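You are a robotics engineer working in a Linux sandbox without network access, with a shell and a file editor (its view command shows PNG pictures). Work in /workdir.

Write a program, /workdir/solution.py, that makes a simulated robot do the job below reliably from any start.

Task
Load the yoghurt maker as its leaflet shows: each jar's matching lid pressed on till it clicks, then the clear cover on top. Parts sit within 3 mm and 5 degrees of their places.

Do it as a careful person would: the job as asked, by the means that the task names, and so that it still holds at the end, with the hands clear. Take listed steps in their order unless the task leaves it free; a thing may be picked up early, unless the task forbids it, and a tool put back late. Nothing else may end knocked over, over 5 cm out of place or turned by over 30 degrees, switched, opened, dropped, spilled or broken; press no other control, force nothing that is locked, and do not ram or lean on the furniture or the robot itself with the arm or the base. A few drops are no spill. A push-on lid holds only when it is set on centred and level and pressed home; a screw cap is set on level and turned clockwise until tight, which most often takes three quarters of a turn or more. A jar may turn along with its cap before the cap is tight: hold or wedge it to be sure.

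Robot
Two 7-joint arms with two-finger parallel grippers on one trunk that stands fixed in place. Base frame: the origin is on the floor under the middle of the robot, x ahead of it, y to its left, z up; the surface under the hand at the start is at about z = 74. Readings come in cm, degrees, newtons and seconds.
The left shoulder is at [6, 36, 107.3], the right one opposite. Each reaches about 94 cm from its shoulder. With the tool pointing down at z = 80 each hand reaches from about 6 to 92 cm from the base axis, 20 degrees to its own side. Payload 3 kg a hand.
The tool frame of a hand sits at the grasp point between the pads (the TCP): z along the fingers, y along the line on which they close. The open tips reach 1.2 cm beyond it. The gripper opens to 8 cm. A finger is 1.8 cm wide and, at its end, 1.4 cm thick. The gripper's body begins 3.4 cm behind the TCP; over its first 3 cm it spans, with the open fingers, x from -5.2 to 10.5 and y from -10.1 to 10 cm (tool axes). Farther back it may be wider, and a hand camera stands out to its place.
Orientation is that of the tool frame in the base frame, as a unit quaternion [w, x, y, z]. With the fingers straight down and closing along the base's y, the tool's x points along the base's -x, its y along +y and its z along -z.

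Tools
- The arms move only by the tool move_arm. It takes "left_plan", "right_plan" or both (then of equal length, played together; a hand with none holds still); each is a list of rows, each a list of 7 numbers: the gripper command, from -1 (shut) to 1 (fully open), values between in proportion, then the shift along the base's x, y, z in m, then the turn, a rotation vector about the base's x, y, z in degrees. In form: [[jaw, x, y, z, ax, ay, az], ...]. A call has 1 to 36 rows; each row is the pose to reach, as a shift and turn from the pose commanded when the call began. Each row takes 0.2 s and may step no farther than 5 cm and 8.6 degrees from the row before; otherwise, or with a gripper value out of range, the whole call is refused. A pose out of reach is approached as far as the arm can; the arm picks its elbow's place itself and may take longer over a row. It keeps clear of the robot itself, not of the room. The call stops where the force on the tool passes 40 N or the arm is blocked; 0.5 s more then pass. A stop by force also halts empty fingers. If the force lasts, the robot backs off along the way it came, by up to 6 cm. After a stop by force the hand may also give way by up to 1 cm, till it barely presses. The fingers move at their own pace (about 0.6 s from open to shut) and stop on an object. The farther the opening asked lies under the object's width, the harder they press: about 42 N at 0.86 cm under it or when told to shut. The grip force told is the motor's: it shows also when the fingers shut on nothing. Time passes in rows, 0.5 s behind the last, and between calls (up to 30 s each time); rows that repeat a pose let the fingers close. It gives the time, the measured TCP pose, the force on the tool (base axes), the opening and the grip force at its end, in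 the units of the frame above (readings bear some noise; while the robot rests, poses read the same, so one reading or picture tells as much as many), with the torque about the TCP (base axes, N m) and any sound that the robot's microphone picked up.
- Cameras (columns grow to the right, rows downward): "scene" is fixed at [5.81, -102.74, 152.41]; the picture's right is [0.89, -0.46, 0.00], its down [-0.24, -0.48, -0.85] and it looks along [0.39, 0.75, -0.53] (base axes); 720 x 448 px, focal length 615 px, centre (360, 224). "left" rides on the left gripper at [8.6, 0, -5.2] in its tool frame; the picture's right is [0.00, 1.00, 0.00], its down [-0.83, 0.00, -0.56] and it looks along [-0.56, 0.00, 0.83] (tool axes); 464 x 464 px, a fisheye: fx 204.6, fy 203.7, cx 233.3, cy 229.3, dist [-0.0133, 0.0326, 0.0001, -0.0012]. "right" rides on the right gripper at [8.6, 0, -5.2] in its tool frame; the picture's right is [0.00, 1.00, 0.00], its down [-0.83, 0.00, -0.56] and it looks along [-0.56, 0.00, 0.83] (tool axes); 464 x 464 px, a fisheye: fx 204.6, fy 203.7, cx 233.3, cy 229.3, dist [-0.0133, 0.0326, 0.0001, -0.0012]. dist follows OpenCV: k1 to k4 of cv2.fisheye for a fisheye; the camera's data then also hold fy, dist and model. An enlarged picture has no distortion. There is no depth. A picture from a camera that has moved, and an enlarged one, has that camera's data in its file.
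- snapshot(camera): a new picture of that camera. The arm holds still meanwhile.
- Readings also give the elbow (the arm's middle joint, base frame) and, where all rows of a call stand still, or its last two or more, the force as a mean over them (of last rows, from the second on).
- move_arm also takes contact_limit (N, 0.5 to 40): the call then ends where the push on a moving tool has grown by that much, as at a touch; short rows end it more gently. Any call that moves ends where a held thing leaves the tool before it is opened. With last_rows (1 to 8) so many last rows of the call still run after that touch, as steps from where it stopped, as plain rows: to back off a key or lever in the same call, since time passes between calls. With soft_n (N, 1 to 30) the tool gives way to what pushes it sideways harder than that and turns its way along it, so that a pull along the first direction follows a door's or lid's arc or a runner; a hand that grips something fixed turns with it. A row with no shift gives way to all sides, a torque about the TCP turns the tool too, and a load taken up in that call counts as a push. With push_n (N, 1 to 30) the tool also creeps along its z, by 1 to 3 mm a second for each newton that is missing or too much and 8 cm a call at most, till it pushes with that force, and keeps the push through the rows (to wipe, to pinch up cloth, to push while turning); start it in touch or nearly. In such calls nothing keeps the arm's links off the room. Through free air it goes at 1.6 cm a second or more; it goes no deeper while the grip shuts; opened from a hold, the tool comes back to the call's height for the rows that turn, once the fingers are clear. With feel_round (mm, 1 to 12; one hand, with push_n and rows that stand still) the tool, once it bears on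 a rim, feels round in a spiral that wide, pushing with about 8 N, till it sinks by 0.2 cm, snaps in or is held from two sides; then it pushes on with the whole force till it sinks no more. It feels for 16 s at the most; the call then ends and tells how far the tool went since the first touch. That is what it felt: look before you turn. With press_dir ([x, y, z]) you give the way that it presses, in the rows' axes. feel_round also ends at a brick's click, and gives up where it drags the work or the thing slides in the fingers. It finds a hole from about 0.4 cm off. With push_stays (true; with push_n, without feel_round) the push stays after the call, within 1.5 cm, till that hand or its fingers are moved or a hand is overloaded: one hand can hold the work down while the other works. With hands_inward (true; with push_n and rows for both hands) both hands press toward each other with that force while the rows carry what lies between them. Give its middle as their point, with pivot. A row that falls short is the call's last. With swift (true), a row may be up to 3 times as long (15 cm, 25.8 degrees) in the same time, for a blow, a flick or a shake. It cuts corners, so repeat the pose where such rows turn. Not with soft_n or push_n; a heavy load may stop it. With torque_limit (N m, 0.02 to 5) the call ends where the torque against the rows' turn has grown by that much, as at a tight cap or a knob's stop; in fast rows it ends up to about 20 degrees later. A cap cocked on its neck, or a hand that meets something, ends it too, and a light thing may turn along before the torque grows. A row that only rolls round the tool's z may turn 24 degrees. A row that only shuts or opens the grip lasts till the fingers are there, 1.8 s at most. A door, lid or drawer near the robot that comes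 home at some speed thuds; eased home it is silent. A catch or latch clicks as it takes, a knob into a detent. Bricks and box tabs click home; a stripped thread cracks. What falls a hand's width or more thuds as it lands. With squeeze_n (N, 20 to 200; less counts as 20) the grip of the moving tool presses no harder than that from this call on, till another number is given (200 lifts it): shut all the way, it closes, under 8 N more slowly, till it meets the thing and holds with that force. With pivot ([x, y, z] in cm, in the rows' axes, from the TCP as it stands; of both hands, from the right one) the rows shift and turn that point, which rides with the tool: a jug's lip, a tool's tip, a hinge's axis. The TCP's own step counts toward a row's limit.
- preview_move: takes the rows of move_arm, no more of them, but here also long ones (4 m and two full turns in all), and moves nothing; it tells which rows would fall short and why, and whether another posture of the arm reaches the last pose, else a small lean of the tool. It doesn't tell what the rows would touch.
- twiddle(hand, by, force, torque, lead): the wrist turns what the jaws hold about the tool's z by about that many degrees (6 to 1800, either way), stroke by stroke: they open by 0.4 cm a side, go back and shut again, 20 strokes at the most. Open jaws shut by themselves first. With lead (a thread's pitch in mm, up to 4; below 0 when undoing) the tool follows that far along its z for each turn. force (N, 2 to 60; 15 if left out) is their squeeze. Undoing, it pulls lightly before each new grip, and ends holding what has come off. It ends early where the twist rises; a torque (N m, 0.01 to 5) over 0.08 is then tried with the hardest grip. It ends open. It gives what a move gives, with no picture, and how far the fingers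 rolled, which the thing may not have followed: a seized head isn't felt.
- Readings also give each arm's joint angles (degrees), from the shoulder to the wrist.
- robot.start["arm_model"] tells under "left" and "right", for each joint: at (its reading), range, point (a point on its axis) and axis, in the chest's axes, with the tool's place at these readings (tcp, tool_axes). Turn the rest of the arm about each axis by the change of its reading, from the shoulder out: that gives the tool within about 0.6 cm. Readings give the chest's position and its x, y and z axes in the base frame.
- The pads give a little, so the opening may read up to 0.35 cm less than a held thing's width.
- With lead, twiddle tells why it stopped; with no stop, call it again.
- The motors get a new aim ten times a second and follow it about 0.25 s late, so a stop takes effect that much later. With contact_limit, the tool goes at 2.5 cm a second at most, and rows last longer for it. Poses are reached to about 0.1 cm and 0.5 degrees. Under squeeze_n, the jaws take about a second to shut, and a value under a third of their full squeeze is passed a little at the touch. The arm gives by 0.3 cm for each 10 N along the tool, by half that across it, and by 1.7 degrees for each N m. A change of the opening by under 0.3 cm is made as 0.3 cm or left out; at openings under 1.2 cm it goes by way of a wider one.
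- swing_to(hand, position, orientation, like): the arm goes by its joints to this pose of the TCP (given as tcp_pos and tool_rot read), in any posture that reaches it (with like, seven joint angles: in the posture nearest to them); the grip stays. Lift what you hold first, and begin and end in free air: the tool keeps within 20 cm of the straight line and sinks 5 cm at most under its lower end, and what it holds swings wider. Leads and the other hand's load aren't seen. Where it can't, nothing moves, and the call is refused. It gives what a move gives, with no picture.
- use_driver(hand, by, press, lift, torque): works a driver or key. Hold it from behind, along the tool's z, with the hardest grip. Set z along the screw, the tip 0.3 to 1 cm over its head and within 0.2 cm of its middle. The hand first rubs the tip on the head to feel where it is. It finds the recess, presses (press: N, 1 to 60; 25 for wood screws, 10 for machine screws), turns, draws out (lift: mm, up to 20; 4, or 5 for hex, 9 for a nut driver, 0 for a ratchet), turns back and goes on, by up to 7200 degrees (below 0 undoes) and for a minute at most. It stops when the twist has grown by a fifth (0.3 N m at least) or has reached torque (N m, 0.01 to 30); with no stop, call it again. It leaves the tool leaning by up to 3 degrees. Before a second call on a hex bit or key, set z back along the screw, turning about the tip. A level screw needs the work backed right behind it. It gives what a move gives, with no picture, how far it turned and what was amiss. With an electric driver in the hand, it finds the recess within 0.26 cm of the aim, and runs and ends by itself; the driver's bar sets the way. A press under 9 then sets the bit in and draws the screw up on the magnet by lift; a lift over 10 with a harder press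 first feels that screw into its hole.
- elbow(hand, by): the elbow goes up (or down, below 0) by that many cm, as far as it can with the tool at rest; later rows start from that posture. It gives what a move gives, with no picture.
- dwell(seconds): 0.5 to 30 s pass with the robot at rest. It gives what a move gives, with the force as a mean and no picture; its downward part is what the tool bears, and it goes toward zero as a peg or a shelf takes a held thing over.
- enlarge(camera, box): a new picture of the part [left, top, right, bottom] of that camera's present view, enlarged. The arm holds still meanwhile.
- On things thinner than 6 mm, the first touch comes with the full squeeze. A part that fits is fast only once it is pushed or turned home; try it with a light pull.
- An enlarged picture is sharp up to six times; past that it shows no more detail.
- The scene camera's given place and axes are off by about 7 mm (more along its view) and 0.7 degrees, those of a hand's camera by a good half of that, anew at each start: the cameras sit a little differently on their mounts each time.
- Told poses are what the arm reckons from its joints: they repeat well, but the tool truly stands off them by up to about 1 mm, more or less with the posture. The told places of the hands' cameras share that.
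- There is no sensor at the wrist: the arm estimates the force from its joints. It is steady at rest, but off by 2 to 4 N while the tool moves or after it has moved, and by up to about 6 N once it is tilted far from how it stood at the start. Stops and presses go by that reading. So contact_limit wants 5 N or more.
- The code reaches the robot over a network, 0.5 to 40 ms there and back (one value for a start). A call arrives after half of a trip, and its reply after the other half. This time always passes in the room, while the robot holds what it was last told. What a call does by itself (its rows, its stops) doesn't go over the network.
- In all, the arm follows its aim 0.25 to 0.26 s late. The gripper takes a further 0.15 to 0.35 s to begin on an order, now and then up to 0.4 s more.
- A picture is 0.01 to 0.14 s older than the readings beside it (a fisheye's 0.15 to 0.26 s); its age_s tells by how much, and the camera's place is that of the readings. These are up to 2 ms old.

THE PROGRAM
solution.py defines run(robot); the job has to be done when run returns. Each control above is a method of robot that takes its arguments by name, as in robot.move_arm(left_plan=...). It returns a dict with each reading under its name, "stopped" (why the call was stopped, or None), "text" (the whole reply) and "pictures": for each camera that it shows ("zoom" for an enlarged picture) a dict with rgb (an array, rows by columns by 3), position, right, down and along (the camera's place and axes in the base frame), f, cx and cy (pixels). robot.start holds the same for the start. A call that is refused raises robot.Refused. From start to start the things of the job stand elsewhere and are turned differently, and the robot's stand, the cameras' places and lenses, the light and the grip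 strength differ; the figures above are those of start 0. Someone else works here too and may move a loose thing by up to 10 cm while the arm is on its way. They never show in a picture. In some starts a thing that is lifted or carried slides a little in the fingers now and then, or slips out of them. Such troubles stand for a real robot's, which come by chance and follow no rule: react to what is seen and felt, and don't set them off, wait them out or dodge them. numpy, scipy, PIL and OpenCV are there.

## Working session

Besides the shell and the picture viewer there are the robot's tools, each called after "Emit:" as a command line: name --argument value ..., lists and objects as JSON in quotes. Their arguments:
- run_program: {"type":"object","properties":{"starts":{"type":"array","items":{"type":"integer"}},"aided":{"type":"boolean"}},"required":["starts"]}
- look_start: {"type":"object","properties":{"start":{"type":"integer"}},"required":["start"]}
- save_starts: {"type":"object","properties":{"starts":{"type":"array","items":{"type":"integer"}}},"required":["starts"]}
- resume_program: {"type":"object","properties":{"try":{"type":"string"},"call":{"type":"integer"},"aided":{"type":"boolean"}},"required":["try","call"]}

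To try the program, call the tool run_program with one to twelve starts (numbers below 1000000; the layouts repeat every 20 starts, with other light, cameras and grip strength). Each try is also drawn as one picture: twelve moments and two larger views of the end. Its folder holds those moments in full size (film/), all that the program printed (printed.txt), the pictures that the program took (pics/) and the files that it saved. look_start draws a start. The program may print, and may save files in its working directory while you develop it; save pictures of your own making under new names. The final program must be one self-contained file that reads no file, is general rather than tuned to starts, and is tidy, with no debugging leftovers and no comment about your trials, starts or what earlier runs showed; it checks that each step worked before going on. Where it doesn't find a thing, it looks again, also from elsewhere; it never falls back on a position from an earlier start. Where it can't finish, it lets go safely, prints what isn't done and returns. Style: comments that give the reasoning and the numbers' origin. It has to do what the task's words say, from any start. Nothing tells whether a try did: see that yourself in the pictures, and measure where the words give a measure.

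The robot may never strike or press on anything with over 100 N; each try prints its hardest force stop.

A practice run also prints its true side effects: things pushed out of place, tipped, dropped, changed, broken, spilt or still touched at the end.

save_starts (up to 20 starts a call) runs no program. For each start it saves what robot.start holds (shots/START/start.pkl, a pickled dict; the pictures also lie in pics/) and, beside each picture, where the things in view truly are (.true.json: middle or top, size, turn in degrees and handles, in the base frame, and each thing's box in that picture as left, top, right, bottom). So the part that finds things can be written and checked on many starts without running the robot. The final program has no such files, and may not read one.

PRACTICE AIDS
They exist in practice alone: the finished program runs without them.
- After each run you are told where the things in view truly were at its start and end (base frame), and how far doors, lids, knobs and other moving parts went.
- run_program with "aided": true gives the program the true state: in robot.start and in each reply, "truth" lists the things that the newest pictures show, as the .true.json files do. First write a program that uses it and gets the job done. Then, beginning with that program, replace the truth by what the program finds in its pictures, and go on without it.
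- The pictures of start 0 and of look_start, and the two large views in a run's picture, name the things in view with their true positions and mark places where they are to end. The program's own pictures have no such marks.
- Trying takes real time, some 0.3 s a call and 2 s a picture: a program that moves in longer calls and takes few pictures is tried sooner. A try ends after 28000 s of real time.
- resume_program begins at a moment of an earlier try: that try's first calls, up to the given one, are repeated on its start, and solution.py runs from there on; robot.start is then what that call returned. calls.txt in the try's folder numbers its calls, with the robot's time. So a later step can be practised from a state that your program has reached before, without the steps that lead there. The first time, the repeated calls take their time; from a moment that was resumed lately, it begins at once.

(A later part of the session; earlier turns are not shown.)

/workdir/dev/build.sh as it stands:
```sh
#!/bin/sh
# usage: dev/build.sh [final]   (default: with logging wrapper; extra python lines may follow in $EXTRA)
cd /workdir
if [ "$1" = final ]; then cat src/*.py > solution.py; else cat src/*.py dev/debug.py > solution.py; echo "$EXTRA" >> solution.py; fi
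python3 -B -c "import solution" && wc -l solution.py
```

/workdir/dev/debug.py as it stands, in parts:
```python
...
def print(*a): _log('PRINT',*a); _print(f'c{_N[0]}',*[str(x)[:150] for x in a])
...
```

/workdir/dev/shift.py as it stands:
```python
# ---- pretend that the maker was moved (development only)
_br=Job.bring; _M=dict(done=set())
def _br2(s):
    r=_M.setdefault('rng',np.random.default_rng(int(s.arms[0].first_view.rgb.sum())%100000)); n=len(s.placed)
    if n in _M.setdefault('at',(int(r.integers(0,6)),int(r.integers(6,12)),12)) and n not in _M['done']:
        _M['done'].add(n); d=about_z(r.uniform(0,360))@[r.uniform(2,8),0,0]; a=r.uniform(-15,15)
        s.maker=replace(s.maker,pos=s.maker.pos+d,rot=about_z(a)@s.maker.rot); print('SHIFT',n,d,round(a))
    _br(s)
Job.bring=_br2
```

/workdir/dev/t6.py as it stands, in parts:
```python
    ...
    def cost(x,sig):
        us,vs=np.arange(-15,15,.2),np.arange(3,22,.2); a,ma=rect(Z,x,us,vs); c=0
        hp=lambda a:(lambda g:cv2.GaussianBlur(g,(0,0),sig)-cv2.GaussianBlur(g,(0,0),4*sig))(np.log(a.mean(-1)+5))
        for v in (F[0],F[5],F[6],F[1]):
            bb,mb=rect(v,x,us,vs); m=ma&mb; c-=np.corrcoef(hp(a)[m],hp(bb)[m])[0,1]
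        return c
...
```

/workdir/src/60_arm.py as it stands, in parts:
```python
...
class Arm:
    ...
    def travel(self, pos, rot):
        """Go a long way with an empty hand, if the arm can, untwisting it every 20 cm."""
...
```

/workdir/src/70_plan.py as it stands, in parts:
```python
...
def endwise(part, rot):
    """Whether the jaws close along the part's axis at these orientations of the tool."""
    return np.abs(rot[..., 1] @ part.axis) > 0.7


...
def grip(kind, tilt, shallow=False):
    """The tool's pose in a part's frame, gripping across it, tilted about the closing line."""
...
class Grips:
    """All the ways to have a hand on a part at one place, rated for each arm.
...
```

Emit:
run_program --starts '[523,529,535,522,526,538]' --aided true

```text
start 523: the program ran to its end; ended at 1459 s after 1006 calls; force stops 0; side effects: none; picture: runs/026_start523/film.png
truly, at the start (base frame, cm): yoghurt maker middle [70.7, -0.1, 77.5], turned 7.0 degrees; white yoghurt jar middle [64.3, 34.1, 78.3], turned 16.0 degrees; white yoghurt jar middle [82.2, 18.3, 77.4], turned 90.0 degrees; pink yoghurt jar middle [54.9, 33.6, 78.3], turned -6.0 degrees; pink yoghurt jar middle [66.4, 15.6, 78.3], turned 164.0 degrees; green yoghurt jar middle [72.3, 30.4, 78.3], turned -85.0 degrees; green yoghurt jar middle [49.0, 3.7, 78.3], turned 38.0 degrees; clear cover middle [71.0, -23.6, 79.1], turned -85.0 degrees; white jar lid middle [53.6, -13.2, 75.8], turned -85.0 degrees; white jar lid middle [45.2, 11.9, 75.8], turned -159.0 degrees; pink jar lid middle [50.2, -23.1, 75.8], turned -145.0 degrees; pink jar lid middle [45.5, 26.1, 75.8], turned 65.0 degrees; green jar lid middle [49.3, -37.0, 75.5], turned -137.0 degrees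; green jar lid middle [50.0, -4.5, 75.8], turned -94.0 degrees; long wooden board middle [61.9, 2.0, 74.6], turned -85.0 degrees; yoghurt maker leaflet middle [97.5, 7.6, 87.3], turned -77.0 degrees
truly, at the end (base frame, cm): yoghurt maker middle [70.7, -0.1, 77.5], turned 7.0 degrees; white yoghurt jar middle [63.7, -4.7, 80.5], turned 15.0 degrees; white yoghurt jar middle [62.9, 2.7, 80.5], turned -21.0 degrees; pink yoghurt jar middle [71.2, -3.9, 80.5], turned -36.0 degrees; pink yoghurt jar middle [70.2, 3.6, 80.5], turned 116.0 degrees; green yoghurt jar middle [77.7, 4.5, 80.5], turned -135.0 degrees; green yoghurt jar middle [78.5, -3.0, 80.5], turned 58.0 degrees; clear cover middle [70.7, -0.1, 83.1], turned 6.0 degrees; white jar lid middle [63.7, -4.7, 83.2], turned -76.0 degrees; white jar lid middle [62.9, 2.7, 83.2], turned -171.0 degrees; pink jar lid middle [70.2, 3.6, 83.2], turned 166.0 degrees; pink jar lid middle [71.2, -3.9, 83.2], turned 46.0 degrees; green jar lid middle [77.7, 4.5, 83.2], turned 3.0 degrees; green jar lid middle [78.5, -3.0, 83.2], turned -94.0 degrees
c163 Looking again: the pink jar isn't where it was
c332 SHIFT 5 [-2.33 -0.26  0.  ] 9
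c375 Looking again: the place for the white jar isn't where it was
c614 SHIFT 9 [ 2.39 -1.22  0.  ] 9
c638 Looking again: the place for the pink lid isn't where it was
c847 SHIFT 12 [-7.25 -1.66  0.  ] 13
c869 Looking again: the right hand was stopped on its way down
c1006 Done: six jars, six clicked lids and the cover.

start 529: the program ran to its end; ended at 1149 s after 846 calls; force stops 0; side effects: none; picture: runs/026_start529/film.png
truly, at the start (base frame, cm): yoghurt maker middle [63.6, -9.7, 77.5], turned -94.0 degrees; white yoghurt jar middle [44.3, 21.4, 78.3], turned -36.0 degrees; white yoghurt jar middle [72.9, 6.7, 78.3], turned 179.0 degrees; pink yoghurt jar middle [56.9, 22.1, 78.3], turned -93.0 degrees; pink yoghurt jar middle [61.4, 13.6, 78.3], turned -152.0 degrees; green yoghurt jar middle [71.2, 17.3, 78.3], turned -94.0 degrees; green yoghurt jar middle [50.2, 11.0, 78.3], turned -34.0 degrees; clear cover middle [61.7, -35.9, 79.1], turned -94.0 degrees; white jar lid middle [46.1, -23.0, 75.8], turned -94.0 degrees; white jar lid middle [41.3, 8.7, 75.8], turned 149.0 degrees; pink jar lid middle [41.8, -31.6, 75.8], turned -71.0 degrees; pink jar lid middle [41.6, -1.2, 75.8], turned 142.0 degrees; green jar lid middle [40.7, -42.1, 75.8], turned -47.0 degrees; green jar lid middle [42.5, -14.4, 75.8], turned 99.0 degrees; long wooden board middle [56.6, -9.2, 74.6], turned -94.0 degrees
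truly, at the end (base frame, cm): yoghurt maker middle [63.8, -9.9, 77.5], turned -94.0 degrees; white yoghurt jar middle [60.6, -2.1, 80.5], turned -55.0 degrees; white yoghurt jar middle [67.9, -2.7, 80.5], turned -161.0 degrees; pink yoghurt jar middle [60.0, -9.6, 80.5], turned -101.0 degrees; pink yoghurt jar middle [67.6, -10.2, 80.5], turned 167.0 degrees; green yoghurt jar middle [59.6, -17.1, 80.5], turned -125.0 degrees; green yoghurt jar middle [67.1, -17.6, 80.5], turned -24.0 degrees; clear cover middle [63.8, -10.0, 83.1], turned -94.0 degrees; white jar lid middle [60.6, -2.1, 83.2], turned -74.0 degrees; white jar lid middle [67.9, -2.7, 83.2], turned 150.0 degrees; pink jar lid middle [60.0, -9.6, 83.2], turned -122.0 degrees; pink jar lid middle [67.6, -10.2, 83.2], turned 152.0 degrees; green jar lid middle [59.6, -17.1, 83.2], turned -77.0 degrees; green jar lid middle [67.1, -17.6, 83.2], turned 29.0 degrees
c101 SHIFT 1 [-3.01 -1.88  0.  ] -9
c125 Looking again: the place for the pink jar isn't where it was
c537 SHIFT 11 [-0.88 -1.93  0.  ] 8
c558 Looking again: the place for the green lid isn't where it was
c694 SHIFT 12 [3.39 4.34 0.  ] 0
c714 Looking again: the place for the cover isn't where it was
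c846 Done: six jars, six clicked lids and the cover.

start 535: the program ran to its end; ended at 1178 s after 891 calls; force stops 0; side effects: none; picture: runs/026_start535/film.png
truly, at the start (base frame, cm): yoghurt maker middle [74.1, 1.8, 77.5], turned -9.0 degrees; white yoghurt jar middle [71.7, 28.6, 78.3], turned 153.0 degrees; white yoghurt jar middle [79.9, 14.7, 78.3], turned -94.0 degrees; pink yoghurt jar middle [62.7, 28.7, 78.3], turned -172.0 degrees; pink yoghurt jar middle [71.1, 15.3, 78.3], turned -94.0 degrees; green yoghurt jar middle [83.1, 23.2, 78.3], turned 141.0 degrees; green yoghurt jar middle [54.8, 21.3, 78.3], turned 149.0 degrees; clear cover middle [71.0, -29.7, 79.1], turned -94.0 degrees; white jar lid middle [64.5, -13.0, 75.8], turned -174.0 degrees; white jar lid middle [54.1, 10.9, 75.8], turned -37.0 degrees; pink jar lid middle [51.3, -24.9, 75.8], turned -154.0 degrees; pink jar lid middle [50.8, 1.9, 75.8], turned -80.0 degrees; green jar lid middle [54.5, -39.1, 75.8], turned 68.0 degrees; green jar lid middle [56.0, -8.3, 75.8], turned -94.0 degrees; long wooden board middle [65.9, -3.0, 74.6], turned -94.0 degrees
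truly, at the end (base frame, cm): yoghurt maker middle [74.1, 1.8, 77.5], turned -9.0 degrees; white yoghurt jar middle [67.3, 6.8, 80.5], turned 165.0 degrees; white yoghurt jar middle [66.1, -0.6, 80.5], turned 5.0 degrees; pink yoghurt jar middle [73.5, -1.8, 80.5], turned 139.0 degrees; pink yoghurt jar middle [74.8, 5.5, 80.5], turned -92.0 degrees; green yoghurt jar middle [82.1, 4.4, 80.5], turned 150.0 degrees; green yoghurt jar middle [80.9, -3.1, 80.5], turned 140.0 degrees; clear cover middle [74.1, 1.8, 83.1], turned -9.0 degrees; white jar lid middle [66.1, -0.6, 83.2], turned 134.0 degrees; white jar lid middle [67.3, 6.8, 83.2], turned -37.0 degrees; pink jar lid middle [73.5, -1.8, 83.2], turned 156.0 degrees; pink jar lid middle [74.8, 5.5, 83.2], turned -19.0 degrees; green jar lid middle [80.9, -3.1, 83.2], turned 38.0 degrees; green jar lid middle [82.1, 4.4, 83.2], turned -133.0 degrees
c178 SHIFT 4 [-0.64 -2.75  0.  ] -7
c198 Looking again: the place for the white jar isn't where it was
c287 Looking again: the white jar isn't where it was
c439 SHIFT 7 [-6.5   2.49  0.  ] 10
c464 Looking again: the place for the green lid isn't where it was
c736 SHIFT 12 [ 3.09 -2.53  0.  ] 6
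c756 Looking again: the place for the cover isn't where it was
c891 Done: six jars, six clicked lids and the cover.

start 522: the program ran to its end; ended at 1167 s after 833 calls; force stops 0; side effects: none; picture: runs/026_start522/film.png
truly, at the start (base frame, cm): yoghurt maker middle [68.0, 5.9, 77.5], turned -78.0 degrees; white yoghurt jar middle [70.6, 41.7, 78.3], turned 178.0 degrees; white yoghurt jar middle [74.9, 29.5, 77.8], turned -67.0 degrees; pink yoghurt jar middle [45.8, 38.6, 78.3], turned 40.0 degrees; pink yoghurt jar middle [57.1, 20.7, 78.3], turned -161.0 degrees; green yoghurt jar middle [62.3, 31.9, 78.3], turned -138.0 degrees; green yoghurt jar middle [47.4, 21.8, 78.3], turned -78.0 degrees; clear cover middle [73.4, -19.8, 79.1], turned -78.0 degrees; white jar lid middle [57.0, -11.6, 75.8], turned 132.0 degrees; white jar lid middle [47.9, -12.6, 75.8], turned 78.0 degrees; pink jar lid middle [60.6, -18.9, 75.8], turned -169.0 degrees; pink jar lid middle [54.1, 5.5, 75.8], turned -171.0 degrees; green jar lid middle [52.6, -32.1, 75.8], turned -105.0 degrees; green jar lid middle [53.1, -3.5, 75.8], turned -78.0 degrees; long wooden board middle [61.1, 4.4, 74.6], turned -78.0 degrees; red napkin middle [93.8, -20.8, 76.5], its own corners [[96.5, -10.8, 74.2], [91.0, -18.4, 74.1], [94.8, -32.2, 74.1], [98.2, -15.8, 74.1]], 17% lying open
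truly, at the end (base frame, cm): yoghurt maker middle [68.0, 5.9, 77.5], turned -78.0 degrees; white yoghurt jar middle [62.7, 12.5, 80.5], turned 148.0 degrees; white yoghurt jar middle [70.1, 14.0, 80.5], turned -128.0 degrees; pink yoghurt jar middle [64.2, 5.1, 80.5], turned 20.0 degrees; pink yoghurt jar middle [71.6, 6.6, 80.5], turned -60.0 degrees; green yoghurt jar middle [65.9, -2.2, 80.5], turned -118.0 degrees; green yoghurt jar middle [73.1, -0.6, 80.5], turned -137.0 degrees; clear cover middle [68.0, 5.9, 83.1], turned -79.0 degrees; white jar lid middle [62.7, 12.5, 83.2], turned -178.0 degrees; white jar lid middle [70.1, 14.0, 83.2], turned 177.0 degrees; pink jar lid middle [64.2, 5.1, 83.2], turned -129.0 degrees; pink jar lid middle [71.6, 6.6, 83.2], turned -141.0 degrees; green jar lid middle [65.9, -2.2, 83.2], turned -106.0 degrees; green jar lid middle [73.1, -0.6, 83.2], turned -58.0 degrees
c69 SHIFT 0 [-2.7  -0.67  0.  ] 14
c95 Looking again: the place for the green jar isn't where it was
c399 SHIFT 8 [1.63 1.85 0.  ] -14
c425 Looking again: the place for the white lid isn't where it was
c679 SHIFT 12 [ 3.76 -1.02  0.  ] 7
c698 Looking again: the place for the cover isn't where it was
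c833 Done: six jars, six clicked lids and the cover.

start 526: the program ran to its end; ended at 1099 s after 822 calls; force stops 0; side effects: none; picture: runs/026_start526/film.png
truly, at the start (base frame, cm): yoghurt maker middle [76.4, 11.0, 77.5], turned -76.0 degrees; white yoghurt jar middle [64.1, 43.7, 78.3], turned -27.0 degrees; white yoghurt jar middle [60.1, 11.3, 78.3], turned -69.0 degrees; pink yoghurt jar middle [58.3, 34.8, 78.3], turned -76.0 degrees; pink yoghurt jar middle [66.7, 33.3, 78.3], turned 97.0 degrees; green yoghurt jar middle [75.4, 39.0, 78.3], turned -76.0 degrees; green yoghurt jar middle [60.4, 26.3, 78.3], turned -76.0 degrees; clear cover middle [82.7, -14.5, 79.1], turned -76.0 degrees; white jar lid middle [57.0, -9.3, 75.8], turned 22.0 degrees; white jar lid middle [52.9, 21.6, 75.8], turned -157.0 degrees; pink jar lid middle [69.0, -10.0, 75.8], turned -165.0 degrees; pink jar lid middle [50.3, 29.7, 75.8], turned -113.0 degrees; green jar lid middle [67.2, -27.6, 75.8], turned -166.0 degrees; green jar lid middle [57.7, 3.4, 75.8], turned -162.0 degrees
truly, at the end (base frame, cm): yoghurt maker middle [76.4, 11.1, 77.5], turned -76.0 degrees; white yoghurt jar middle [78.3, 19.3, 80.5], turned -77.0 degrees; white yoghurt jar middle [71.1, 17.4, 80.5], turned -80.0 degrees; pink yoghurt jar middle [72.8, 10.2, 80.5], turned -27.0 degrees; pink yoghurt jar middle [80.1, 12.0, 80.5], turned 48.0 degrees; green yoghurt jar middle [74.7, 2.9, 80.5], turned -36.0 degrees; green yoghurt jar middle [81.8, 4.7, 80.5], turned -147.0 degrees; clear cover middle [76.4, 11.1, 83.1], turned -76.0 degrees; white jar lid middle [78.3, 19.3, 83.2], turned 109.0 degrees; white jar lid middle [71.1, 17.4, 83.2],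 turned -178.0 degrees; pink jar lid middle [72.8, 10.2, 83.2], turned -137.0 degrees; pink jar lid middle [80.1, 12.0, 83.2], turned -153.0 degrees; green jar lid middle [74.7, 2.9, 83.2], turned -125.0 degrees; green jar lid middle [81.8, 4.7, 83.2], turned 158.0 degrees
c154 SHIFT 3 [ 4.24 -2.72  0.  ] -13
c173 Looking again: the place for the pink jar isn't where it was
c407 SHIFT 8 [-0.77  3.6   0.  ] 1
c426 Looking again: the place for the white lid isn't where it was
c666 SHIFT 12 [ 6.46 -2.35  0.  ] 5
c690 Looking again: the place for the cover isn't where it was
c822 Done: six jars, six clicked lids and the cover.

start 538: the program ran to its end; ended at 1202 s after 872 calls; force stops 0; side effects: none; picture: runs/026_start538/film.png
truly, at the start (base frame, cm): yoghurt maker middle [53.5, 12.4, 77.5], turned -90.0 degrees; white yoghurt jar middle [51.9, 46.1, 78.3], turned -8.0 degrees; white yoghurt jar middle [58.8, 30.2, 78.3], turned -83.0 degrees; pink yoghurt jar middle [36.7, 37.6, 78.3], turned 63.0 degrees; pink yoghurt jar middle [47.4, 30.7, 78.3], turned -145.0 degrees; green yoghurt jar middle [67.8, 35.1, 76.6], turned -88.0 degrees; green yoghurt jar middle [35.2, 28.6, 78.3], turned -171.0 degrees; clear cover middle [58.9, -15.1, 79.1], turned -83.0 degrees; white jar lid middle [34.6, -5.1, 75.8], turned 15.0 degrees; white jar lid middle [33.9, 20.1, 75.8], turned 128.0 degrees; pink jar lid middle [37.2, -14.9, 75.8], turned 142.0 degrees; pink jar lid middle [38.9, 11.3, 75.8], turned -83.0 degrees; green jar lid middle [38.5, -24.2, 75.8], turned 141.0 degrees; green jar lid middle [40.0, 2.8, 75.8], turned -83.0 degrees; long wooden board middle [48.6, 10.0, 74.6], turned -83.0 degrees; yoghurt maker leaflet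 middle [83.0, 16.3, 87.3], turned -90.0 degrees
truly, at the end (base frame, cm): yoghurt maker middle [53.5, 12.5, 77.5], turned -90.0 degrees; white yoghurt jar middle [49.7, 20.0, 80.5], turned -38.0 degrees; white yoghurt jar middle [57.2, 20.0, 80.5], turned -113.0 degrees; pink yoghurt jar middle [49.7, 12.5, 80.5], turned -88.0 degrees; pink yoghurt jar middle [57.2, 12.5, 80.5], turned -155.0 degrees; green yoghurt jar middle [49.8, 4.9, 80.5], turned -26.0 degrees; green yoghurt jar middle [57.2, 5.0, 80.5], turned 88.0 degrees; clear cover middle [53.5, 12.5, 83.1], turned -90.0 degrees; white jar lid middle [57.2, 20.0, 83.2], turned 55.0 degrees; white jar lid middle [49.7, 20.0, 83.2], turned -160.0 degrees; pink jar lid middle [57.2, 12.5, 83.2], turned 147.0 degrees; pink jar lid middle [49.7, 12.5, 83.2], turned -44.0 degrees; green jar lid middle [49.8, 4.9, 83.2], turned 161.0 degrees; green jar lid middle [57.2, 5.0, 83.2], turned -53.0 degrees; crank knob middle [68.7, -36.8, 75.7], turned -83.0 degrees
c183 SHIFT 4 [ 5.58 -4.49  0.  ] -6
c201 Looking again: the place for the pink jar isn't where it was
c522 SHIFT 10 [-3.79 -5.14  0.  ] -4
c540 Looking again: the place for the white lid isn't where it was
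c715 SHIFT 12 [ 5.91 -4.49  0.  ] 3
c739 Looking again: the place for the cover isn't where it was
c872 Done: six jars, six clicked lids and the cover.
```

```bash
cd /workdir && for d in runs/026_*; do echo -n "${d#runs/} $(tail -1 $d/log.txt | sed 's/.*elbow//') | "; done; echo; grep -h "  elbow" runs/026_*/log.txt | cut -c1-150 | head -20; for k in cover jar; do echo $k; grep -h -B1 " aim <.*$k " runs/02[56]_*/log.txt | grep fit_maker | sed 's/.* s\([-0-9.]*\)>.*/\1/' | sort -n | awk '{a[NR]=$1} END{for(i=1;i<=12;i++) printf "%s ",a[i]; print "... median",a[int(NR/2)],NR}'; done; echo rejected; grep -h -B1 "PRINT.*the place for" runs/026_*/log.txt | grep -v PRINT | grep -v "^--" | cut -c1-110; cat src/30_maker.py
```

```text
026_start522  41.01 | 026_start523  40.91 | 026_start526  40.90 | 026_start529  42.09 | 026_start535  41.10 | 026_start538  41.49 | 
c121 p26 t173   elbow move_arm [0.10, 40.40, 139.11] [ 17. -26. -17. 132.  -8.  73.   4.] [ 48.  38. 115.]
c155 p33 t209   elbow move_arm [0.00, 40.61, 139.10] [ 18. -27. -18. 132.  -8.  73.   4.] [ 48.  38. 115.]
c485 p102 t700   elbow move_arm [0.19, 41.00, 139.10] [ 20. -26. -19. 132.  -9.  74.   5.] [ 48.  38. 115.]
c513 p106 t736   elbow move_arm [-0.01, 40.90, 139.00] [ 20. -27. -19. 132.  -9.  74.   5.] [ 48.  38. 115.]
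c726 p149 t1034   elbow move_arm [0.30, 40.02, 139.19] [ 16. -26. -16. 132.  -7.  74.   4.] [ 48.  38. 115.]
c760 p156 t1072   elbow move_arm [0.11, 40.69, 139.11] [ 19. -26. -18. 132.  -8.  74.   5.] [ 48.  38. 115.]
c788 p160 t1107   elbow move_arm [0.10, 40.92, 139.00] [ 19. -27. -19. 132.  -9.  73.   5.] [ 48.  38. 115.]
c216 p45 t288   elbow move_arm [0.11, 40.19, 139.11] [ 17. -26. -17. 132.  -8.  74.   4.] [ 48.  38. 115.]
c401 p85 t613   elbow move_arm [0.21, 40.18, 139.20] [ 17. -26. -16. 132.  -7.  74.   4.] [ 48.  38. 115.]
c434 p92 t649   elbow move_arm [0.22, 40.91, 139.09] [ 20. -26. -19. 132.  -8.  74.   5.] [ 48.  38. 115.]
c461 p96 t683   elbow move_arm [0.09, 40.81, 139.10] [ 19. -27. -19. 132.  -8.  74.   5.] [ 48.  38. 115.]
c704 p142 t1055   elbow move_arm [0.29, 40.19, 139.20] [ 17. -26. -16. 132.  -7.  74.   4.] [ 48.  38. 115.]
c730 p146 t1088   elbow move_arm [0.10, 40.79, 138.99] [ 19. -27. -18. 132.  -8.  73.   5.] [ 48.  38. 115.]
c899 p182 t1322   elbow move_arm [3.01, 40.30, 139.49] [ 31. -23. -15. 137.  -9.  59.  21.] [ 50.  25. 111.]
c932 p189 t1359   elbow move_arm [0.21, 40.68, 139.10] [ 19. -26. -18. 132.  -8.  74.   4.] [ 48.  38. 115.]
c960 p193 t1395   elbow move_arm [0.21, 40.80, 139.11] [ 19. -26. -18. 132.  -8.  74.   5.] [ 48.  38. 115.]
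c229 p51 t300   elbow move_arm [0.08, 40.19, 139.22] [ 16. -26. -16. 132.  -8.  73.   4.] [ 48.  38. 115.]
c453 p98 t617   elbow move_arm [0.10, 40.38, 139.10] [ 17. -26. -17. 132.  -8.  74.   4.] [ 48.  38. 115.]
c511 p109 t685   elbow move_arm [0.20, 40.90, 139.10] [ 20. -27. -19. 132.  -9.  73.   5.] [ 48.  38. 115.]
c21 p5 t20   elbow move_arm [0.20, 40.49, 139.08] [ 18. -26. -18. 132.  -8.  74.   4.] [ 48.  38. 115.]
cover
0.30 0.53 0.71 0.82 0.84 0.87 0.89 0.93 0.95 0.96 0.98 1.00 ... median 0.87 13
jar
0.54 0.65 0.69 0.69 0.71 0.72 0.73 0.74 0.75 0.76 0.77 0.78 ... median 0.88 84
rejected
c95 p21 t136 fit_maker <maker [65.27  5.06 75.23] lean 0.0 yaw -63.9 s0.02>
c425 p90 t624   standing <white seated jar [74.59 15.58 77.43] lean 0.0 yaw 0.0 s0.12>
c698 p144 t995 fit_maker <maker [71.83  4.68 75.2 ] lean 0.0 yaw -71.2 s0.03>
c375 p80 t570 fit_maker <maker [68.37 -0.39 75.29] lean 0.0 yaw 15.7 s0.03>
c638 p130 t973   standing <pink seated jar [71.28  2.32 77.4 ] lean 0.0 yaw 0.0 s0.08>
c173 p39 t232 fit_maker <maker [80.76  8.46 75.3 ] lean 0.0 yaw -89.4 s0.03>
c426 p93 t577   standing <white seated jar [77.55 22.57 77.4 ] lean 0.0 yaw 0.0 s0.08>
c690 p143 t931 fit_maker <maker [82.98  8.78 75.2 ] lean 0.0 yaw -71.4 s0.00>
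c125 p27 t165 fit_maker <maker [ 60.79 -11.62  75.28] lean 0.0 yaw -103.3 s0.00>
c558 p117 t779   standing <green seated jar [ 59.2  -18.77  77.4 ] lean 0.0 yaw 0.0 s0.16>
c714 p147 t978 fit_maker <maker [67.34 -5.7  75.2 ] lean 0.0 yaw -93.5 s0.02>
c198 p45 t264 fit_maker <maker [73.49 -0.88 75.27] lean 0.0 yaw -17.0 s0.08>
c464 p100 t610   standing <green seated jar [75.37  0.42 77.47] lean 0.0 yaw 0.0 s0.06>
c756 p157 t1001 fit_maker <maker [77.2  -0.66 75.2 ] lean 0.0 yaw -3.1 s0.00>
c201 p45 t286 fit_maker <maker [59.    7.94 75.26] lean 0.0 yaw -96.6 s0.05>
c540 p111 t775   standing <white seated jar [46.85 15.48 77.4 ] lean 0.0 yaw 0.0 s0.11>
c739 p148 t1033 fit_maker <maker [59.4   8.06 75.2 ] lean 0.0 yaw -87.0 s0.05>

# ---------------------------------------------------------------- the maker

WELLS = grid(np.array([-1, 0, 1]) * WELL_PITCH, np.array([-0.5, 0.5]) * WELL_PITCH)


def well_floor(maker, well):
    return maker.at([*WELLS[well], WELL_FLOOR])


def find_maker(views):
    """Match a blue slab with six holes to the pictures laid flat at the deck's height."""
    step, z = 0.5, TABLE_Z + BOARD + DECK
    xs, ys = np.arange(10, 110, step), np.arange(-75, 75, step)
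    plane = grid(xs, ys, [z]).reshape(len(xs), len(ys), 3)
    blue = sum(np.clip((lookup(v.blueness(), v.project(plane)) - 0.08) / 0.12, 0, 1) * v.sees(plane)
               for v in views) / np.maximum(sum(1.0 * v.sees(plane) for v in views), 1)
    span = np.arange(-16, 16.1, step)
    best = (-1.0, None, None)
    for yaw in np.arange(-180, 0, 3.0):
        xy = grid(span, span) @ about_z(yaw)[:2, :2]
        shape = (np.abs(xy) < MAKER_HALF).all(1)
        shape &= np.linalg.norm(xy[:, None] - WELLS, axis=-1).min(1) > WELL_R - 0.4
        match = cv2.matchTemplate(blue.astype(np.float32), shape.reshape(len(span), -1).astype(np.float32),
                                  cv2.TM_CCOEFF) / (shape.sum() * (1 - shape.mean()))
        i, j = np.unravel_index(match.argmax(), match.shape)
        if match[i, j] > best[0]:
            best = (float(match[i, j]), np.array([xs[i] + 16, ys[j] + 16, TABLE_Z + BOARD]), yaw)
    # A perfect match gives 1; the leaflet's drawings of the maker give under 0.2.
    return Thing("maker", best[1], about_z(best[2]), score=best[0]) if best[0] > 0.25 else None


def maker_outline(eye, open_wells):
    """Points where blue borders on something else as seen from `eye` (maker's frame),
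    and the level direction toward the blue side at each."""
    points, inward = [], []
    a = np.linspace(0, 2 * np.pi, 40, endpoint=False)
    radial = np.stack([np.cos(a), np.sin(a), 0 * a], -1)
    # A well's metal floor shows where the floor's circle and the lip's circle overlap.
    for well in open_wells:
        for z, other in ((WELL_FLOOR, WELL_LIP), (WELL_LIP, WELL_FLOOR)):
            p = [*WELLS[well], z] + WELL_R * radial
            through = eye + (p - eye) * (other - eye[2]) / (z - eye[2])
            clear = np.linalg.norm(through[:, :2] - WELLS[well], axis=1) < WELL_R - 0.1
            points.append(p[clear])
            inward.append(radial[clear])
    # The rim's outer edge counts where its wall is turned away from the camera. Jars may hide all
    # of that, so a full maker needs the other walls' feet too, less sharp, and only beside the label.
    for k, sign in grid([0, 1], [-1, 1]):
        out, along = sign * np.eye(3)[k], np.arange(2 - MAKER_HALF[1 - k], MAKER_HALF[1 - k] - 1.9, 0.5)
        edge = out * (MAKER_HALF[k] - RIM_BEVEL) + along[:, None] * np.eye(3)[1 - k]
        away = eye @ out < MAKER_HALF[k] - 0.5
        points.append(edge + MAKER_H * UP if away else edge[(np.abs(edge[:, 0]) > LABEL_HALF) & (not open_wells)])
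        inward.append(np.tile(-out, (len(points[-1]), 1)))
    return np.vstack(points), np.vstack(inward)


def blue_edges(view, maker, open_wells, reach, parts):
    """Search across the maker's outline, `reach` cm each way, for the step to blue."""
    local, inward = maker_outline(maker.local(view.eye), open_wells)
    world = maker.at(local)
    reach = max(2.0, reach * view.pixels_per_cm(maker.pos))
    keep = view.sees(world, margin=reach + 2) & ~hidden(parts, view.eye, world)
    local, inward, world = local[keep], inward[keep], world[keep]
    uv = view.project(world)
    tangent = unit(view.project(maker.at(local + 0.01 * np.cross(inward, UP))) - uv)
    normal = tangent[:, ::-1] * [1, -1]
    normal *= np.sign(((view.project(maker.at(local + 0.01 * inward)) - uv) * normal).sum(1))[:, None]
    steps = np.arange(-reach - 1, reach + 1.01, 0.25)
    rays = uv[:, None] + steps[:, None] * normal[:, None]
    blue = lookup(view.blueness(), rays)
    rise = blue[:, 8:] - blue[:, :-8]
    # The ratio's step lies toward the darker side, so take the colour's own
    # steepest change within 1.5 pixels of it.
    colour = lookup(view.rgb, rays)
    change = np.linalg.norm(colour[:, 8:] - colour[:, :-8], axis=-1)
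    near = np.abs(np.arange(rise.shape[1]) - rise.argmax(1)[:, None]) <= 6
    found = uv + steps[4:-4][(change * near).argmax(1)][:, None] * normal
    strong = rise.max(1) > 0.04
    return local[strong], found[strong], normal[strong], len(local)


# How far an edge is sought in each round of a fit.
NEARBY = (0.4, 0.2, 0.12)
FROM_AFAR = (1.2, 0.8, 0.5, 0.3, 0.15, 0.12)


def fit_maker(maker, views, open_wells=range(6), parts=(), mounts=(), reaches=NEARBY):
    """Refine the maker's place and yaw. Given `mounts`, also solve for these camera
    errors and for the maker's height. The score is the share of the outline that fits."""
    start = maker

    def moved(x):
        return replace(start, pos=start.pos + x[:3] * [1, 1, bool(mounts)], rot=about_z(x[3]) @ start.rot)

    def mount_of(view, x):
        for i, mount in enumerate(mounts):
            if mount is view.mount:
                return x[4 + 6 * i:10 + 6 * i]
        return view.mount

    def misfit(x):
        guess = moved(x)
        return np.concatenate([((v.project(guess.at(p), mount_of(v, x)) - uv) * n).sum(1)
                               / v.pixels_per_cm(start.pos) for v, (p, uv, n, _) in zip(views, seen)])

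    def residual(x):
        # Edges scatter by 0.03 cm, but their errors go together within a picture,
        # so the priors (mounts: 0.4 cm and 0.4 degrees as told) are weighted up.
        e = misfit(x) / scale
        height = (moved(x).pos[2] - TABLE_Z - BOARD) / 0.02 if mounts else x[2]
        prior = [x[[0, 1, 3]] / ((0.05, 0.05, 0.2) if reaches is NEARBY else (2, 2, 5)), [height], x[4:] / 0.15]
        return np.concatenate([np.sign(e) * np.sqrt(np.log1p(e * e))] + prior)

    x = np.concatenate([np.zeros(4)] + list(mounts))
    for reach in reaches:
        scale = max(0.04, reach / 4)
        seen = [blue_edges(v, maker, open_wells, reach, parts) for v in views]
        x = least_squares(residual, x, max_nfev=12).x
        maker = moved(x)
        for i, mount in enumerate(mounts):
            mount[:] = x[4 + 6 * i:10 + 6 * i]
    return replace(maker, score=(np.abs(misfit(x)) < 0.08).sum() / max(30, sum(s[3] for s in seen)))


def face_label(maker, views):
    """Turn the maker's frame so that the pale label is on its -y wall; None if neither
    long wall was seen."""
    vote = 0.0
    for sign in (-1, 1):
        wall = maker.at(grid(np.arange(-4, 4.1), [sign * MAKER_HALF[1]], [1.8, 2.4, 3.0]))
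        for view in views:
            facing = unit(view.eye - wall.mean(0)) @ (sign * maker.rot[:, 1])
            if facing > 0.15 and view.sees(wall).all():
                rim = maker.at(grid(np.arange(-4, 4.1), [sign * (MAKER_HALF[1] - 0.35)], [MAKER_H]))
                drop = np.median(lookup(view.blueness(), view.project(rim))) - np.median(
                    lookup(view.blueness(), view.project(wall)))
                vote += -sign * facing * np.clip(drop - 0.15, -0.15, 0.15)   # the label drops it by 0.3
    if abs(vote) < 0.02:
        return None
    return maker if vote > 0 else replace(maker, rot=about_z(180) @ maker.rot)
```

```bash
cd /workdir && grep -h " take <" runs/02[56]_*/log.txt | grep "gap 6\|gap 5\.[89]" | head; cp -r src dev/src_026
cat > dev/endg.py <<'E'
# ---- force the endwise grip on lying jars (development only)
_gi=Grips.__init__; _E=dict(n=0)
def _gi2(s,part,arms,others,aimed):
    _gi(s,part,arms,others,aimed)
    if part.kind=='jar' and abs(part.lean-90)<12 and _E['n']<2 and any(part is t for t in _S['job'].loose) and np.isfinite(s.cost[:,-2:]).any(): s.cost[:,:-2]=np.inf
Grips.__init__=_gi2
_tk=take
def take(c):
    if endwise(c.part,c.pick[1]): _E['n']+=1; print('ENDWISE')
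    return _tk(c)
E
EXTRA="$(cat dev/endg.py)" dev/build.sh
```

```text
1743 solution.py
```

Emit:
run_program --starts '[547,552,558]' --aided true

```text
start 547: the program ran to its end; ended at 1055 s after 739 calls; force stops 0; side effects: none; picture: runs/027_start547/film.png
truly, at the start (base frame, cm): yoghurt maker middle [72.0, -4.1, 77.5], turned -95.0 degrees; white yoghurt jar middle [71.4, 32.9, 78.3], turned 103.0 degrees; white yoghurt jar middle [89.6, 14.5, 76.5], turned 90.0 degrees; pink yoghurt jar middle [62.5, 28.3, 78.3], turned 101.0 degrees; pink yoghurt jar middle [65.3, 15.4, 78.3], turned 71.0 degrees; green yoghurt jar middle [72.9, 22.9, 78.3], turned -39.0 degrees; green yoghurt jar middle [51.8, 20.5, 78.3], turned 117.0 degrees; clear cover middle [69.9, -30.2, 79.1], turned -95.0 degrees; white jar lid middle [48.6, -19.2, 75.8], turned 121.0 degrees; white jar lid middle [53.8, 8.6, 75.8], turned -177.0 degrees; pink jar lid middle [56.5, -8.1, 75.8], turned 92.0 degrees; pink jar lid middle [57.4, 0.8, 75.8], turned 81.0 degrees; green jar lid middle [45.9, -33.5, 75.8], turned 34.0 degrees; green jar lid middle [48.6, -7.6, 75.8], turned 85.0 degrees; long wooden board middle [65.0, -3.5, 74.6], turned -95.0 degrees; crank knob middle [75.0, -53.5, 75.7], turned -95.0 degrees
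truly, at the end (base frame, cm): yoghurt maker middle [72.0, -4.0, 77.5], turned -95.0 degrees; white yoghurt jar middle [76.3, 3.1, 80.5], turned 52.0 degrees; white yoghurt jar middle [69.0, 3.8, 80.5], turned 67.0 degrees; pink yoghurt jar middle [68.3, -3.7, 80.5], turned 100.0 degrees; pink yoghurt jar middle [75.7, -4.3, 80.5], turned -22.0 degrees; green yoghurt jar middle [67.6, -11.1, 80.5], turned -69.0 degrees; green yoghurt jar middle [75.2, -11.9, 80.5], turned 116.0 degrees; clear cover middle [72.0, -4.0, 83.1], turned -94.0 degrees; white jar lid middle [69.0, 3.8, 83.2], turned 132.0 degrees; white jar lid middle [76.3, 3.1, 83.2], turned -127.0 degrees; pink jar lid middle [75.7, -4.3, 83.2], turned 101.0 degrees; pink jar lid middle [68.3, -3.7, 83.2], turned 100.0 degrees; green jar lid middle [67.6, -11.1, 83.2], turned 14.0 degrees; green jar lid middle [75.2, -11.9, 83.2], turned 85.0 degrees
c84 Looking again: the pink jar isn't where it was
c338 ENDWISE
c362 ENDWISE
c398 Looking again: no part that is due can be gripped and brought to its place
c739 Done: six jars, six clicked lids and the cover.

start 552: the program ran to its end; ended at 890 s after 633 calls; force stops 0; side effects: none; picture: runs/027_start552/film.png
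truly, at the start (base frame, cm): yoghurt maker middle [67.7, -2.4, 77.5], turned -102.0 degrees; white yoghurt jar middle [71.3, 33.6, 78.3], turned 40.0 degrees; white yoghurt jar middle [86.7, 12.3, 76.5], turned 85.0 degrees; pink yoghurt jar middle [52.0, 30.1, 78.3], turned -20.0 degrees; pink yoghurt jar middle [52.7, 22.5, 78.3], turned 66.0 degrees; green yoghurt jar middle [81.8, 23.0, 78.3], turned -41.0 degrees; green yoghurt jar middle [69.0, 19.3, 78.3], turned 80.0 degrees; clear cover middle [62.2, -28.0, 79.1], turned -102.0 degrees; white jar lid middle [48.6, -13.1, 75.8], turned -102.0 degrees; white jar lid middle [47.9, 13.9, 75.8], turned 43.0 degrees; pink jar lid middle [44.1, -23.5, 75.8], turned 106.0 degrees; pink jar lid middle [47.6, 5.4, 75.8], turned 170.0 degrees; green jar lid middle [38.3, -35.5, 75.6], turned -179.0 degrees; green jar lid middle [52.6, -4.9, 75.8], turned 71.0 degrees; long wooden board middle [60.9, -0.9, 74.6], turned -102.0 degrees
truly, at the end (base frame, cm): yoghurt maker middle [67.6, -2.3, 77.5], turned -102.0 degrees; white yoghurt jar middle [72.8, 4.3, 80.5], turned -20.0 degrees; white yoghurt jar middle [65.5, 5.8, 80.5], turned -49.0 degrees; pink yoghurt jar middle [64.0, -1.5, 80.5], turned -29.0 degrees; pink yoghurt jar middle [71.3, -3.0, 80.5], turned 87.0 degrees; green yoghurt jar middle [69.8, -10.4, 80.5], turned -102.0 degrees; green yoghurt jar middle [62.3, -8.9, 80.5], turned 40.0 degrees; clear cover middle [67.6, -2.2, 83.1], turned -101.0 degrees; white jar lid middle [65.5, 5.8, 83.2], turned -145.0 degrees; white jar lid middle [72.8, 4.3, 83.2], turned 24.0 degrees; pink jar lid middle [64.0, -1.5, 83.2], turned 115.0 degrees; pink jar lid middle [71.3, -3.0, 83.2], turned 161.0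 degrees; green jar lid middle [62.3, -8.9, 83.2], turned 154.0 degrees; green jar lid middle [69.8, -10.4, 83.2], turned 101.0 degrees; crank knob middle [64.3, -51.8, 75.7], turned -102.0 degrees
c244 ENDWISE
c268 ENDWISE
c421 Looking again: the white lid isn't where it was
c633 Done: six jars, six clicked lids and the cover.

start 558: the program ran to its end; ended at 1313 s after 1051 calls; force stops 0; side effects: none; picture: runs/027_start558/film.png
truly, at the start (base frame, cm): yoghurt maker middle [53.5, 12.4, 77.5], turned -90.0 degrees; white yoghurt jar middle [51.9, 46.1, 78.3], turned -8.0 degrees; white yoghurt jar middle [58.8, 30.1, 78.3], turned -83.0 degrees; pink yoghurt jar middle [36.7, 37.6, 78.3], turned 63.0 degrees; pink yoghurt jar middle [47.4, 30.7, 78.3], turned -145.0 degrees; green yoghurt jar middle [67.9, 35.1, 76.6], turned -88.0 degrees; green yoghurt jar middle [35.2, 28.6, 78.3], turned -171.0 degrees; clear cover middle [58.9, -15.1, 79.1], turned -83.0 degrees; white jar lid middle [34.6, -5.1, 75.8], turned 15.0 degrees; white jar lid middle [33.9, 20.1, 75.8], turned 128.0 degrees; pink jar lid middle [37.2, -15.0, 75.8], turned 142.0 degrees; pink jar lid middle [38.9, 11.3, 75.8], turned -83.0 degrees; green jar lid middle [38.5, -24.2, 75.8], turned 141.0 degrees; green jar lid middle [40.0, 2.8, 75.8], turned -83.0 degrees; long wooden board middle [48.6, 10.0, 74.6], turned -83.0 degrees; green tea glass middle [78.1, 48.0, 78.3], turned -83.0 degrees
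truly, at the end (base frame, cm): yoghurt maker middle [53.5, 12.4, 77.5], turned -90.0 degrees; white yoghurt jar middle [49.8, 19.9, 80.5], turned -38.0 degrees; white yoghurt jar middle [57.3, 19.8, 80.5], turned -123.0 degrees; pink yoghurt jar middle [49.7, 12.5, 80.5], turned 33.0 degrees; pink yoghurt jar middle [57.2, 12.4, 80.5], turned -156.0 degrees; green yoghurt jar middle [49.8, 5.0, 80.5], turned 21.0 degrees; green yoghurt jar middle [57.3, 4.9, 80.5], turned 89.0 degrees; clear cover middle [53.5, 12.4, 83.1], turned -90.0 degrees; white jar lid middle [57.3, 19.8, 83.2], turned 64.0 degrees; white jar lid middle [49.8, 19.9, 83.2], turned 129.0 degrees; pink jar lid middle [49.7, 12.5, 83.2], turned 162.0 degrees; pink jar lid middle [57.2, 12.4, 83.2], turned -103.0 degrees; green jar lid middle [49.8, 5.0, 83.2], turned 161.0 degrees; green jar lid middle [57.3, 4.9, 83.2], turned -63.0 degrees; crank knob middle [68.7, -36.8, 75.7], turned -83.0 degrees
c234 Looking again: no part that is due can be gripped and brought to its place
c334 Looking again: no part that is due can be gripped and brought to its place
c436 Looking again: no part that is due can be gripped and brought to its place
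c536 Looking again: no part that is due can be gripped and brought to its place
c637 Looking again: no part that is due can be gripped and brought to its place
c721 ENDWISE
c749 ENDWISE
c1051 Done: six jars, six clicked lids and the cover.
```

```bash
cd /workdir && diff -r src dev/src_026 && echo same; grep -v "untwist\|elbow\|standing\|TRUTH" runs/027_start547/log.txt | awk '{c=substr($1,2)+0; if (c>=335 && c<=490) print}' | cut -c1-270 | awk 'NR<=16 || !/preview_move/' | head -44; echo; grep "preview_move" runs/027_start558/log.txt | sed 's/.*(row/(row/' | cut -c1-70 | sed 's/[0-9.]* cm.*//' | sort | uniq -c | sort -rn | head
```

```text
same
c337 p69 t493 hunt <jar [53.71 20.08 77.75] lean 90.5 yaw 138.7 s0.67>
c337 p69 t493 fit_closely <white jar [53.71 20.08 77.75] lean 90.5 yaw 138.7 s0.67>
c338 p69 t493 confirmed <carry left white jar [55.89 22.3  79.42] [-45.   0.  -1.] -> [77.46 28.13 79.5 ] [-0.  0.  0.] c29.0>
c338 p69 t493 PRINT ENDWISE
c344 p70 t506 take <hold <white jar [-0.02 -3.1   1.68] lean 89.8 yaw -1.1 s0.67> gap 6.2 F45.3>
c347 p71 t511 measure None <white jar [ 0.03 -2.99  1.8 ] lean 90.3 yaw 2.2 s0.53> <white jar [77.39 25.16 89.4 ] lean 89.8 yaw 178.6 s0.53> 6.20
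c351 p71 t522   reply move_arm stopped in row 17 (left hand): the force on the tool changed by as much as was asked; the  []
c351 p71 t522 lower None <white jar [77.46 25.04 77.65] lean 89.8 yaw 178.6 s0.53> [77.49 28.04 79.44] 6.20
c355 p71 t528 confirmed <carry left white jar [77.46 28.13 79.5 ] [-0.  0.  0.] -> [77.46 28.13 79.5 ] [-0.  0.  0.] c28.9>
c361 p73 t533 hunt <jar [77.46 25.04 77.75] lean 90.4 yaw -178.9 s0.64>
c361 p73 t533 fit_closely <white jar [77.45 25.03 77.76] lean 90.5 yaw -54.5 s0.64>
c362 p73 t533 confirmed <carry left white jar [77.46 28.15 79.43] [-0.  0. -0.] -> [77.46 28.13 79.5 ] [-0.  0.  0.] c28.9>
c362 p73 t533 PRINT ENDWISE
c368 p74 t545 take <hold <white jar [-0.   -3.1   1.72] lean 90.0 yaw -100.1 s0.64> gap 6.2 F45.0>
c371 p75 t548 measure None <white jar [ 0.   -2.98  1.83] lean 90.2 yaw 72.0 s0.55> <white jar [77.51 25.12 89.42] lean 89.9 yaw 46.9 s0.55> 6.20
c375 p75 t560   reply move_arm stopped in row 18 (left hand): the force on the tool changed by as much as was asked; the  []
c375 p75 t560 lower None <white jar [77.47 25.05 77.67] lean 90.2 yaw -44.3 s0.55> [77.47 28.04 79.48] 6.20
c379 p75 t566 confirmed <carry left white jar [77.46 29.34 77.87] [ 90. -60.  -0.] -> [68.86  3.73 81.73] [-50.  30.  -0.] c5.9>
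c385 p77 t572 hunt <jar [77.38 24.97 77.72] lean 90.5 yaw -0.7 s0.66>
c385 p77 t572 fit_closely <white jar [77.38 24.98 77.73] lean 90.5 yaw -54.6 s0.66>
c398 p77 t572 PRINT Looking again: no part that is due can be gripped and brought to its place
c461 p91 t640 fit_maker <maker [71.99 -4.08 75.21] lean 0.0 yaw -94.8 s0.90>
c461 p91 t640 find_cover <cover [ 69.85 -30.21  75.2 ] lean 0.0 yaw -94.9 s0.63>
c461 p91 t640 hunt <jar [77.39 24.89 77.85] lean 91.5 yaw -2.6 s0.48>
c461 p91 t640 hunt <jar [69.73  4.31 76.67] lean 25.0 yaw -123.9 s0.25>
c461 p91 t640 take_stock None [<cover [ 69.85 -30.21  75.2 ] lean 0.0 yaw -94.9 s0.63>, <pink lid [56.6  -8.15 75.2 ] lean 0.0 yaw 0.0 s0.81>, <white lid [53.89  8.57 75.2 ] lean 0.0 yaw 0.0 s0.81>, <pink lid [57.43  0.79 75.2 ] lean 0.0 yaw 0.0 s0.80>, <green lid [48.7
c466 p91 t671 confirmed <carry left white jar [77.35 29.31 78.04] [ 91. -37.   0.] -> [68.82  4.01 81.83] [-80.  55.   0.] c12.5>
c474 p93 t679 hunt <jar [77.41 24.98 77.75] lean 90.4 yaw -2.0 s0.67>
c474 p93 t679 fit_closely <white jar [77.41 24.97 77.74] lean 90.5 yaw -0.9 s0.67>
c475 p93 t679 confirmed <carry left white jar [77.4  29.39 78.02] [ 90. -35.  -0.] -> [68.82  4.01 81.83] [-80.  55.   0.] c12.2>
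c482 p94 t700 take <hold <white jar [3.4  0.01 2.86] lean 125.2 yaw -140.4 s0.67> gap 5.08 F45.2>
c486 p95 t710 measure None <white jar [3.26 0.01 2.9 ] lean 125.2 yaw -140.4 s0.65> <white jar [68.93  3.57 86.87] lean 0.2 yaw -105.4 s0.65> 5.08
c487 p96 t710 fit_maker <maker [71.96 -4.1  75.21] lean 0.0 yaw -94.9 s0.83>
c487 p96 t710 aim <white jar [68.86  3.69 77.41] lean 0.0 yaw 0.0 s0.00>

    105 (row 3: joint 2, 7 at its end (1 is at the shoulder); short by 
      1 (row 12: joint 2, 7 at its end (1 is at the shoulder); short by 
```

```bash
cd /workdir && awk '{c=substr($1,2)+0; if (c>=379 && c<=399) print}' runs/027_start547/log.txt | grep -v "TRUTH\|standing" | sed 's/row [0-9, ]* (/(/' | cut -c1-230 | head -12; echo; awk '{c=substr($1,2)+0; if (c>=195 && c<=235) print}' runs/027_start558/log.txt | grep -v "TRUTH\|standing" | sed 's/row [0-9, ]* (/(/' | cut -c1-230 | head -14; for d in runs/023_* runs/026_* runs/025_*; do echo -n "$(grep -c preview_move $d/log.txt) "; done
```

```text
c379 p75 t566 confirmed <carry left white jar [77.46 29.34 77.87] [ 90. -60.  -0.] -> [68.86  3.73 81.73] [-50.  30.  -0.] c5.9>
c385 p77 t572 hunt <jar [77.38 24.97 77.72] lean 90.5 yaw -0.7 s0.66>
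c385 p77 t572 fit_closely <white jar [77.38 24.98 77.73] lean 90.5 yaw -54.6 s0.66>
c386 p77 t572   reply preview_move  [left hand would fall short: (row 2: the arm is stretched; short by 1.3 cm and 59.0 degrees; another posture of the arm reaches the last pose)]
c387 p77 t572   reply preview_move  [left hand would fall short: (row 2: the arm is stretched; short by 1.2 cm and 55.0 degrees; another posture of the arm reaches the last pose)]
c388 p77 t572   reply preview_move  [left hand would fall short: (row 2: the arm is stretched; short by 1.0 cm and 47.0 degrees; another posture of the arm reaches the last pose)]
c389 p77 t572   reply preview_move  [left hand would fall short: (row 2: the arm is stretched; short by 0.7 cm and 35.0 degrees; another posture of the arm reaches the last pose)]
c390 p77 t572   reply preview_move  [left hand would fall short: (row 2: the arm is stretched; short by 0.2 cm and 16.0 degrees; another posture of the arm reaches the last pose)]
c391 p77 t572   reply preview_move  [left hand would fall short: (row 3: joint 2, 7 at its end (1 is at the shoulder); short by 0.2 cm and 31.0 degrees; another posture of the arm reaches the last pose)]
c392 p77 t572   reply preview_move  [left hand would fall short: (row 2: the arm is stretched; short by 1.3 cm and 60.0 degrees; another posture of the arm reaches the last pose)]
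c393 p77 t572   reply preview_move  [left hand would fall short: (row 2: the arm is stretched; short by 1.3 cm and 55.0 degrees; another posture of the arm reaches the last pose)]
c394 p77 t572   reply preview_move  [left hand would fall short: (row 2: the arm is stretched; short by 1.1 cm and 47.0 degrees; another posture of the arm reaches the last pose)]

c197 p44 t279 measure None <pink jar [-0.76  0.11  4.17] lean 170.3 yaw -179.9 s0.67> <pink jar [49.91 12.59 86.89] lean 0.8 yaw -29.7 s0.67> 5.18
c198 p45 t279 fit_maker <maker [53.58 12.45 75.19] lean 0.0 yaw -90.4 s0.92>
c198 p45 t279 aim <pink jar [49.83 12.47 77.39] lean 0.0 yaw 0.0 s0.00>
c202 p45 t290   reply move_arm stopped in (left hand): the force on the tool changed by as much as was asked; the  []
c202 p45 t290 lower None <pink jar [49.89 12.45 77.37] lean 0.6 yaw -29.7 s0.67> [49.81 12.37 81.61] 5.18
c206 p46 t293 confirmed <carry left green jar [67.94 36.46 77.3 ] [ 92. -60.   0.] -> [46.28 36.82 79.47] [ 90. -10.  -0.] c36.0>
c213 p48 t300 hunt <jar [64.91 34.82 76.54] lean 91.0 yaw -100.1 s0.60>
c213 p48 t300 fit_closely <green jar [64.9  34.82 76.54] lean 90.9 yaw 95.5 s0.60>
c214 p48 t300   reply preview_move  [left hand would fall short: (row 3: joint 2, 7 at its end (1 is at the shoulder); short by 0.3 cm and 40.0 degrees; another posture of the arm reaches the last pose)]
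c215 p48 t300   reply preview_move  [left hand would fall short: (row 3: joint 2, 7 at its end (1 is at the shoulder); short by 0.3 cm and 40.0 degrees; another posture of the arm reaches the last pose)]
c216 p48 t300   reply preview_move  [left hand would fall short: (row 3: joint 2, 7 at its end (1 is at the shoulder); short by 0.3 cm and 40.0 degrees; another posture of the arm reaches the last pose)]
c217 p48 t300   reply preview_move  [left hand would fall short: (row 3: joint 2, 7 at its end (1 is at the shoulder); short by 0.3 cm and 40.0 degrees; another posture of the arm reaches the last pose)]
c218 p48 t300   reply preview_move  [left hand would fall short: (row 3: joint 2, 7 at its end (1 is at the shoulder); short by 0.3 cm and 40.0 degrees; another posture of the arm reaches the last pose)]
c219 p48 t300   reply preview_move  [left hand would fall short: (row 3: joint 2, 7 at its end (1 is at the shoulder); short by 0.3 cm and 40.0 degrees; another posture of the arm reaches the last pose)]
0 0 0 0 0 0 0 0 0 0 0 0 0 0 0 0 3 0 0 0 37 6 3 2 11 0 
```

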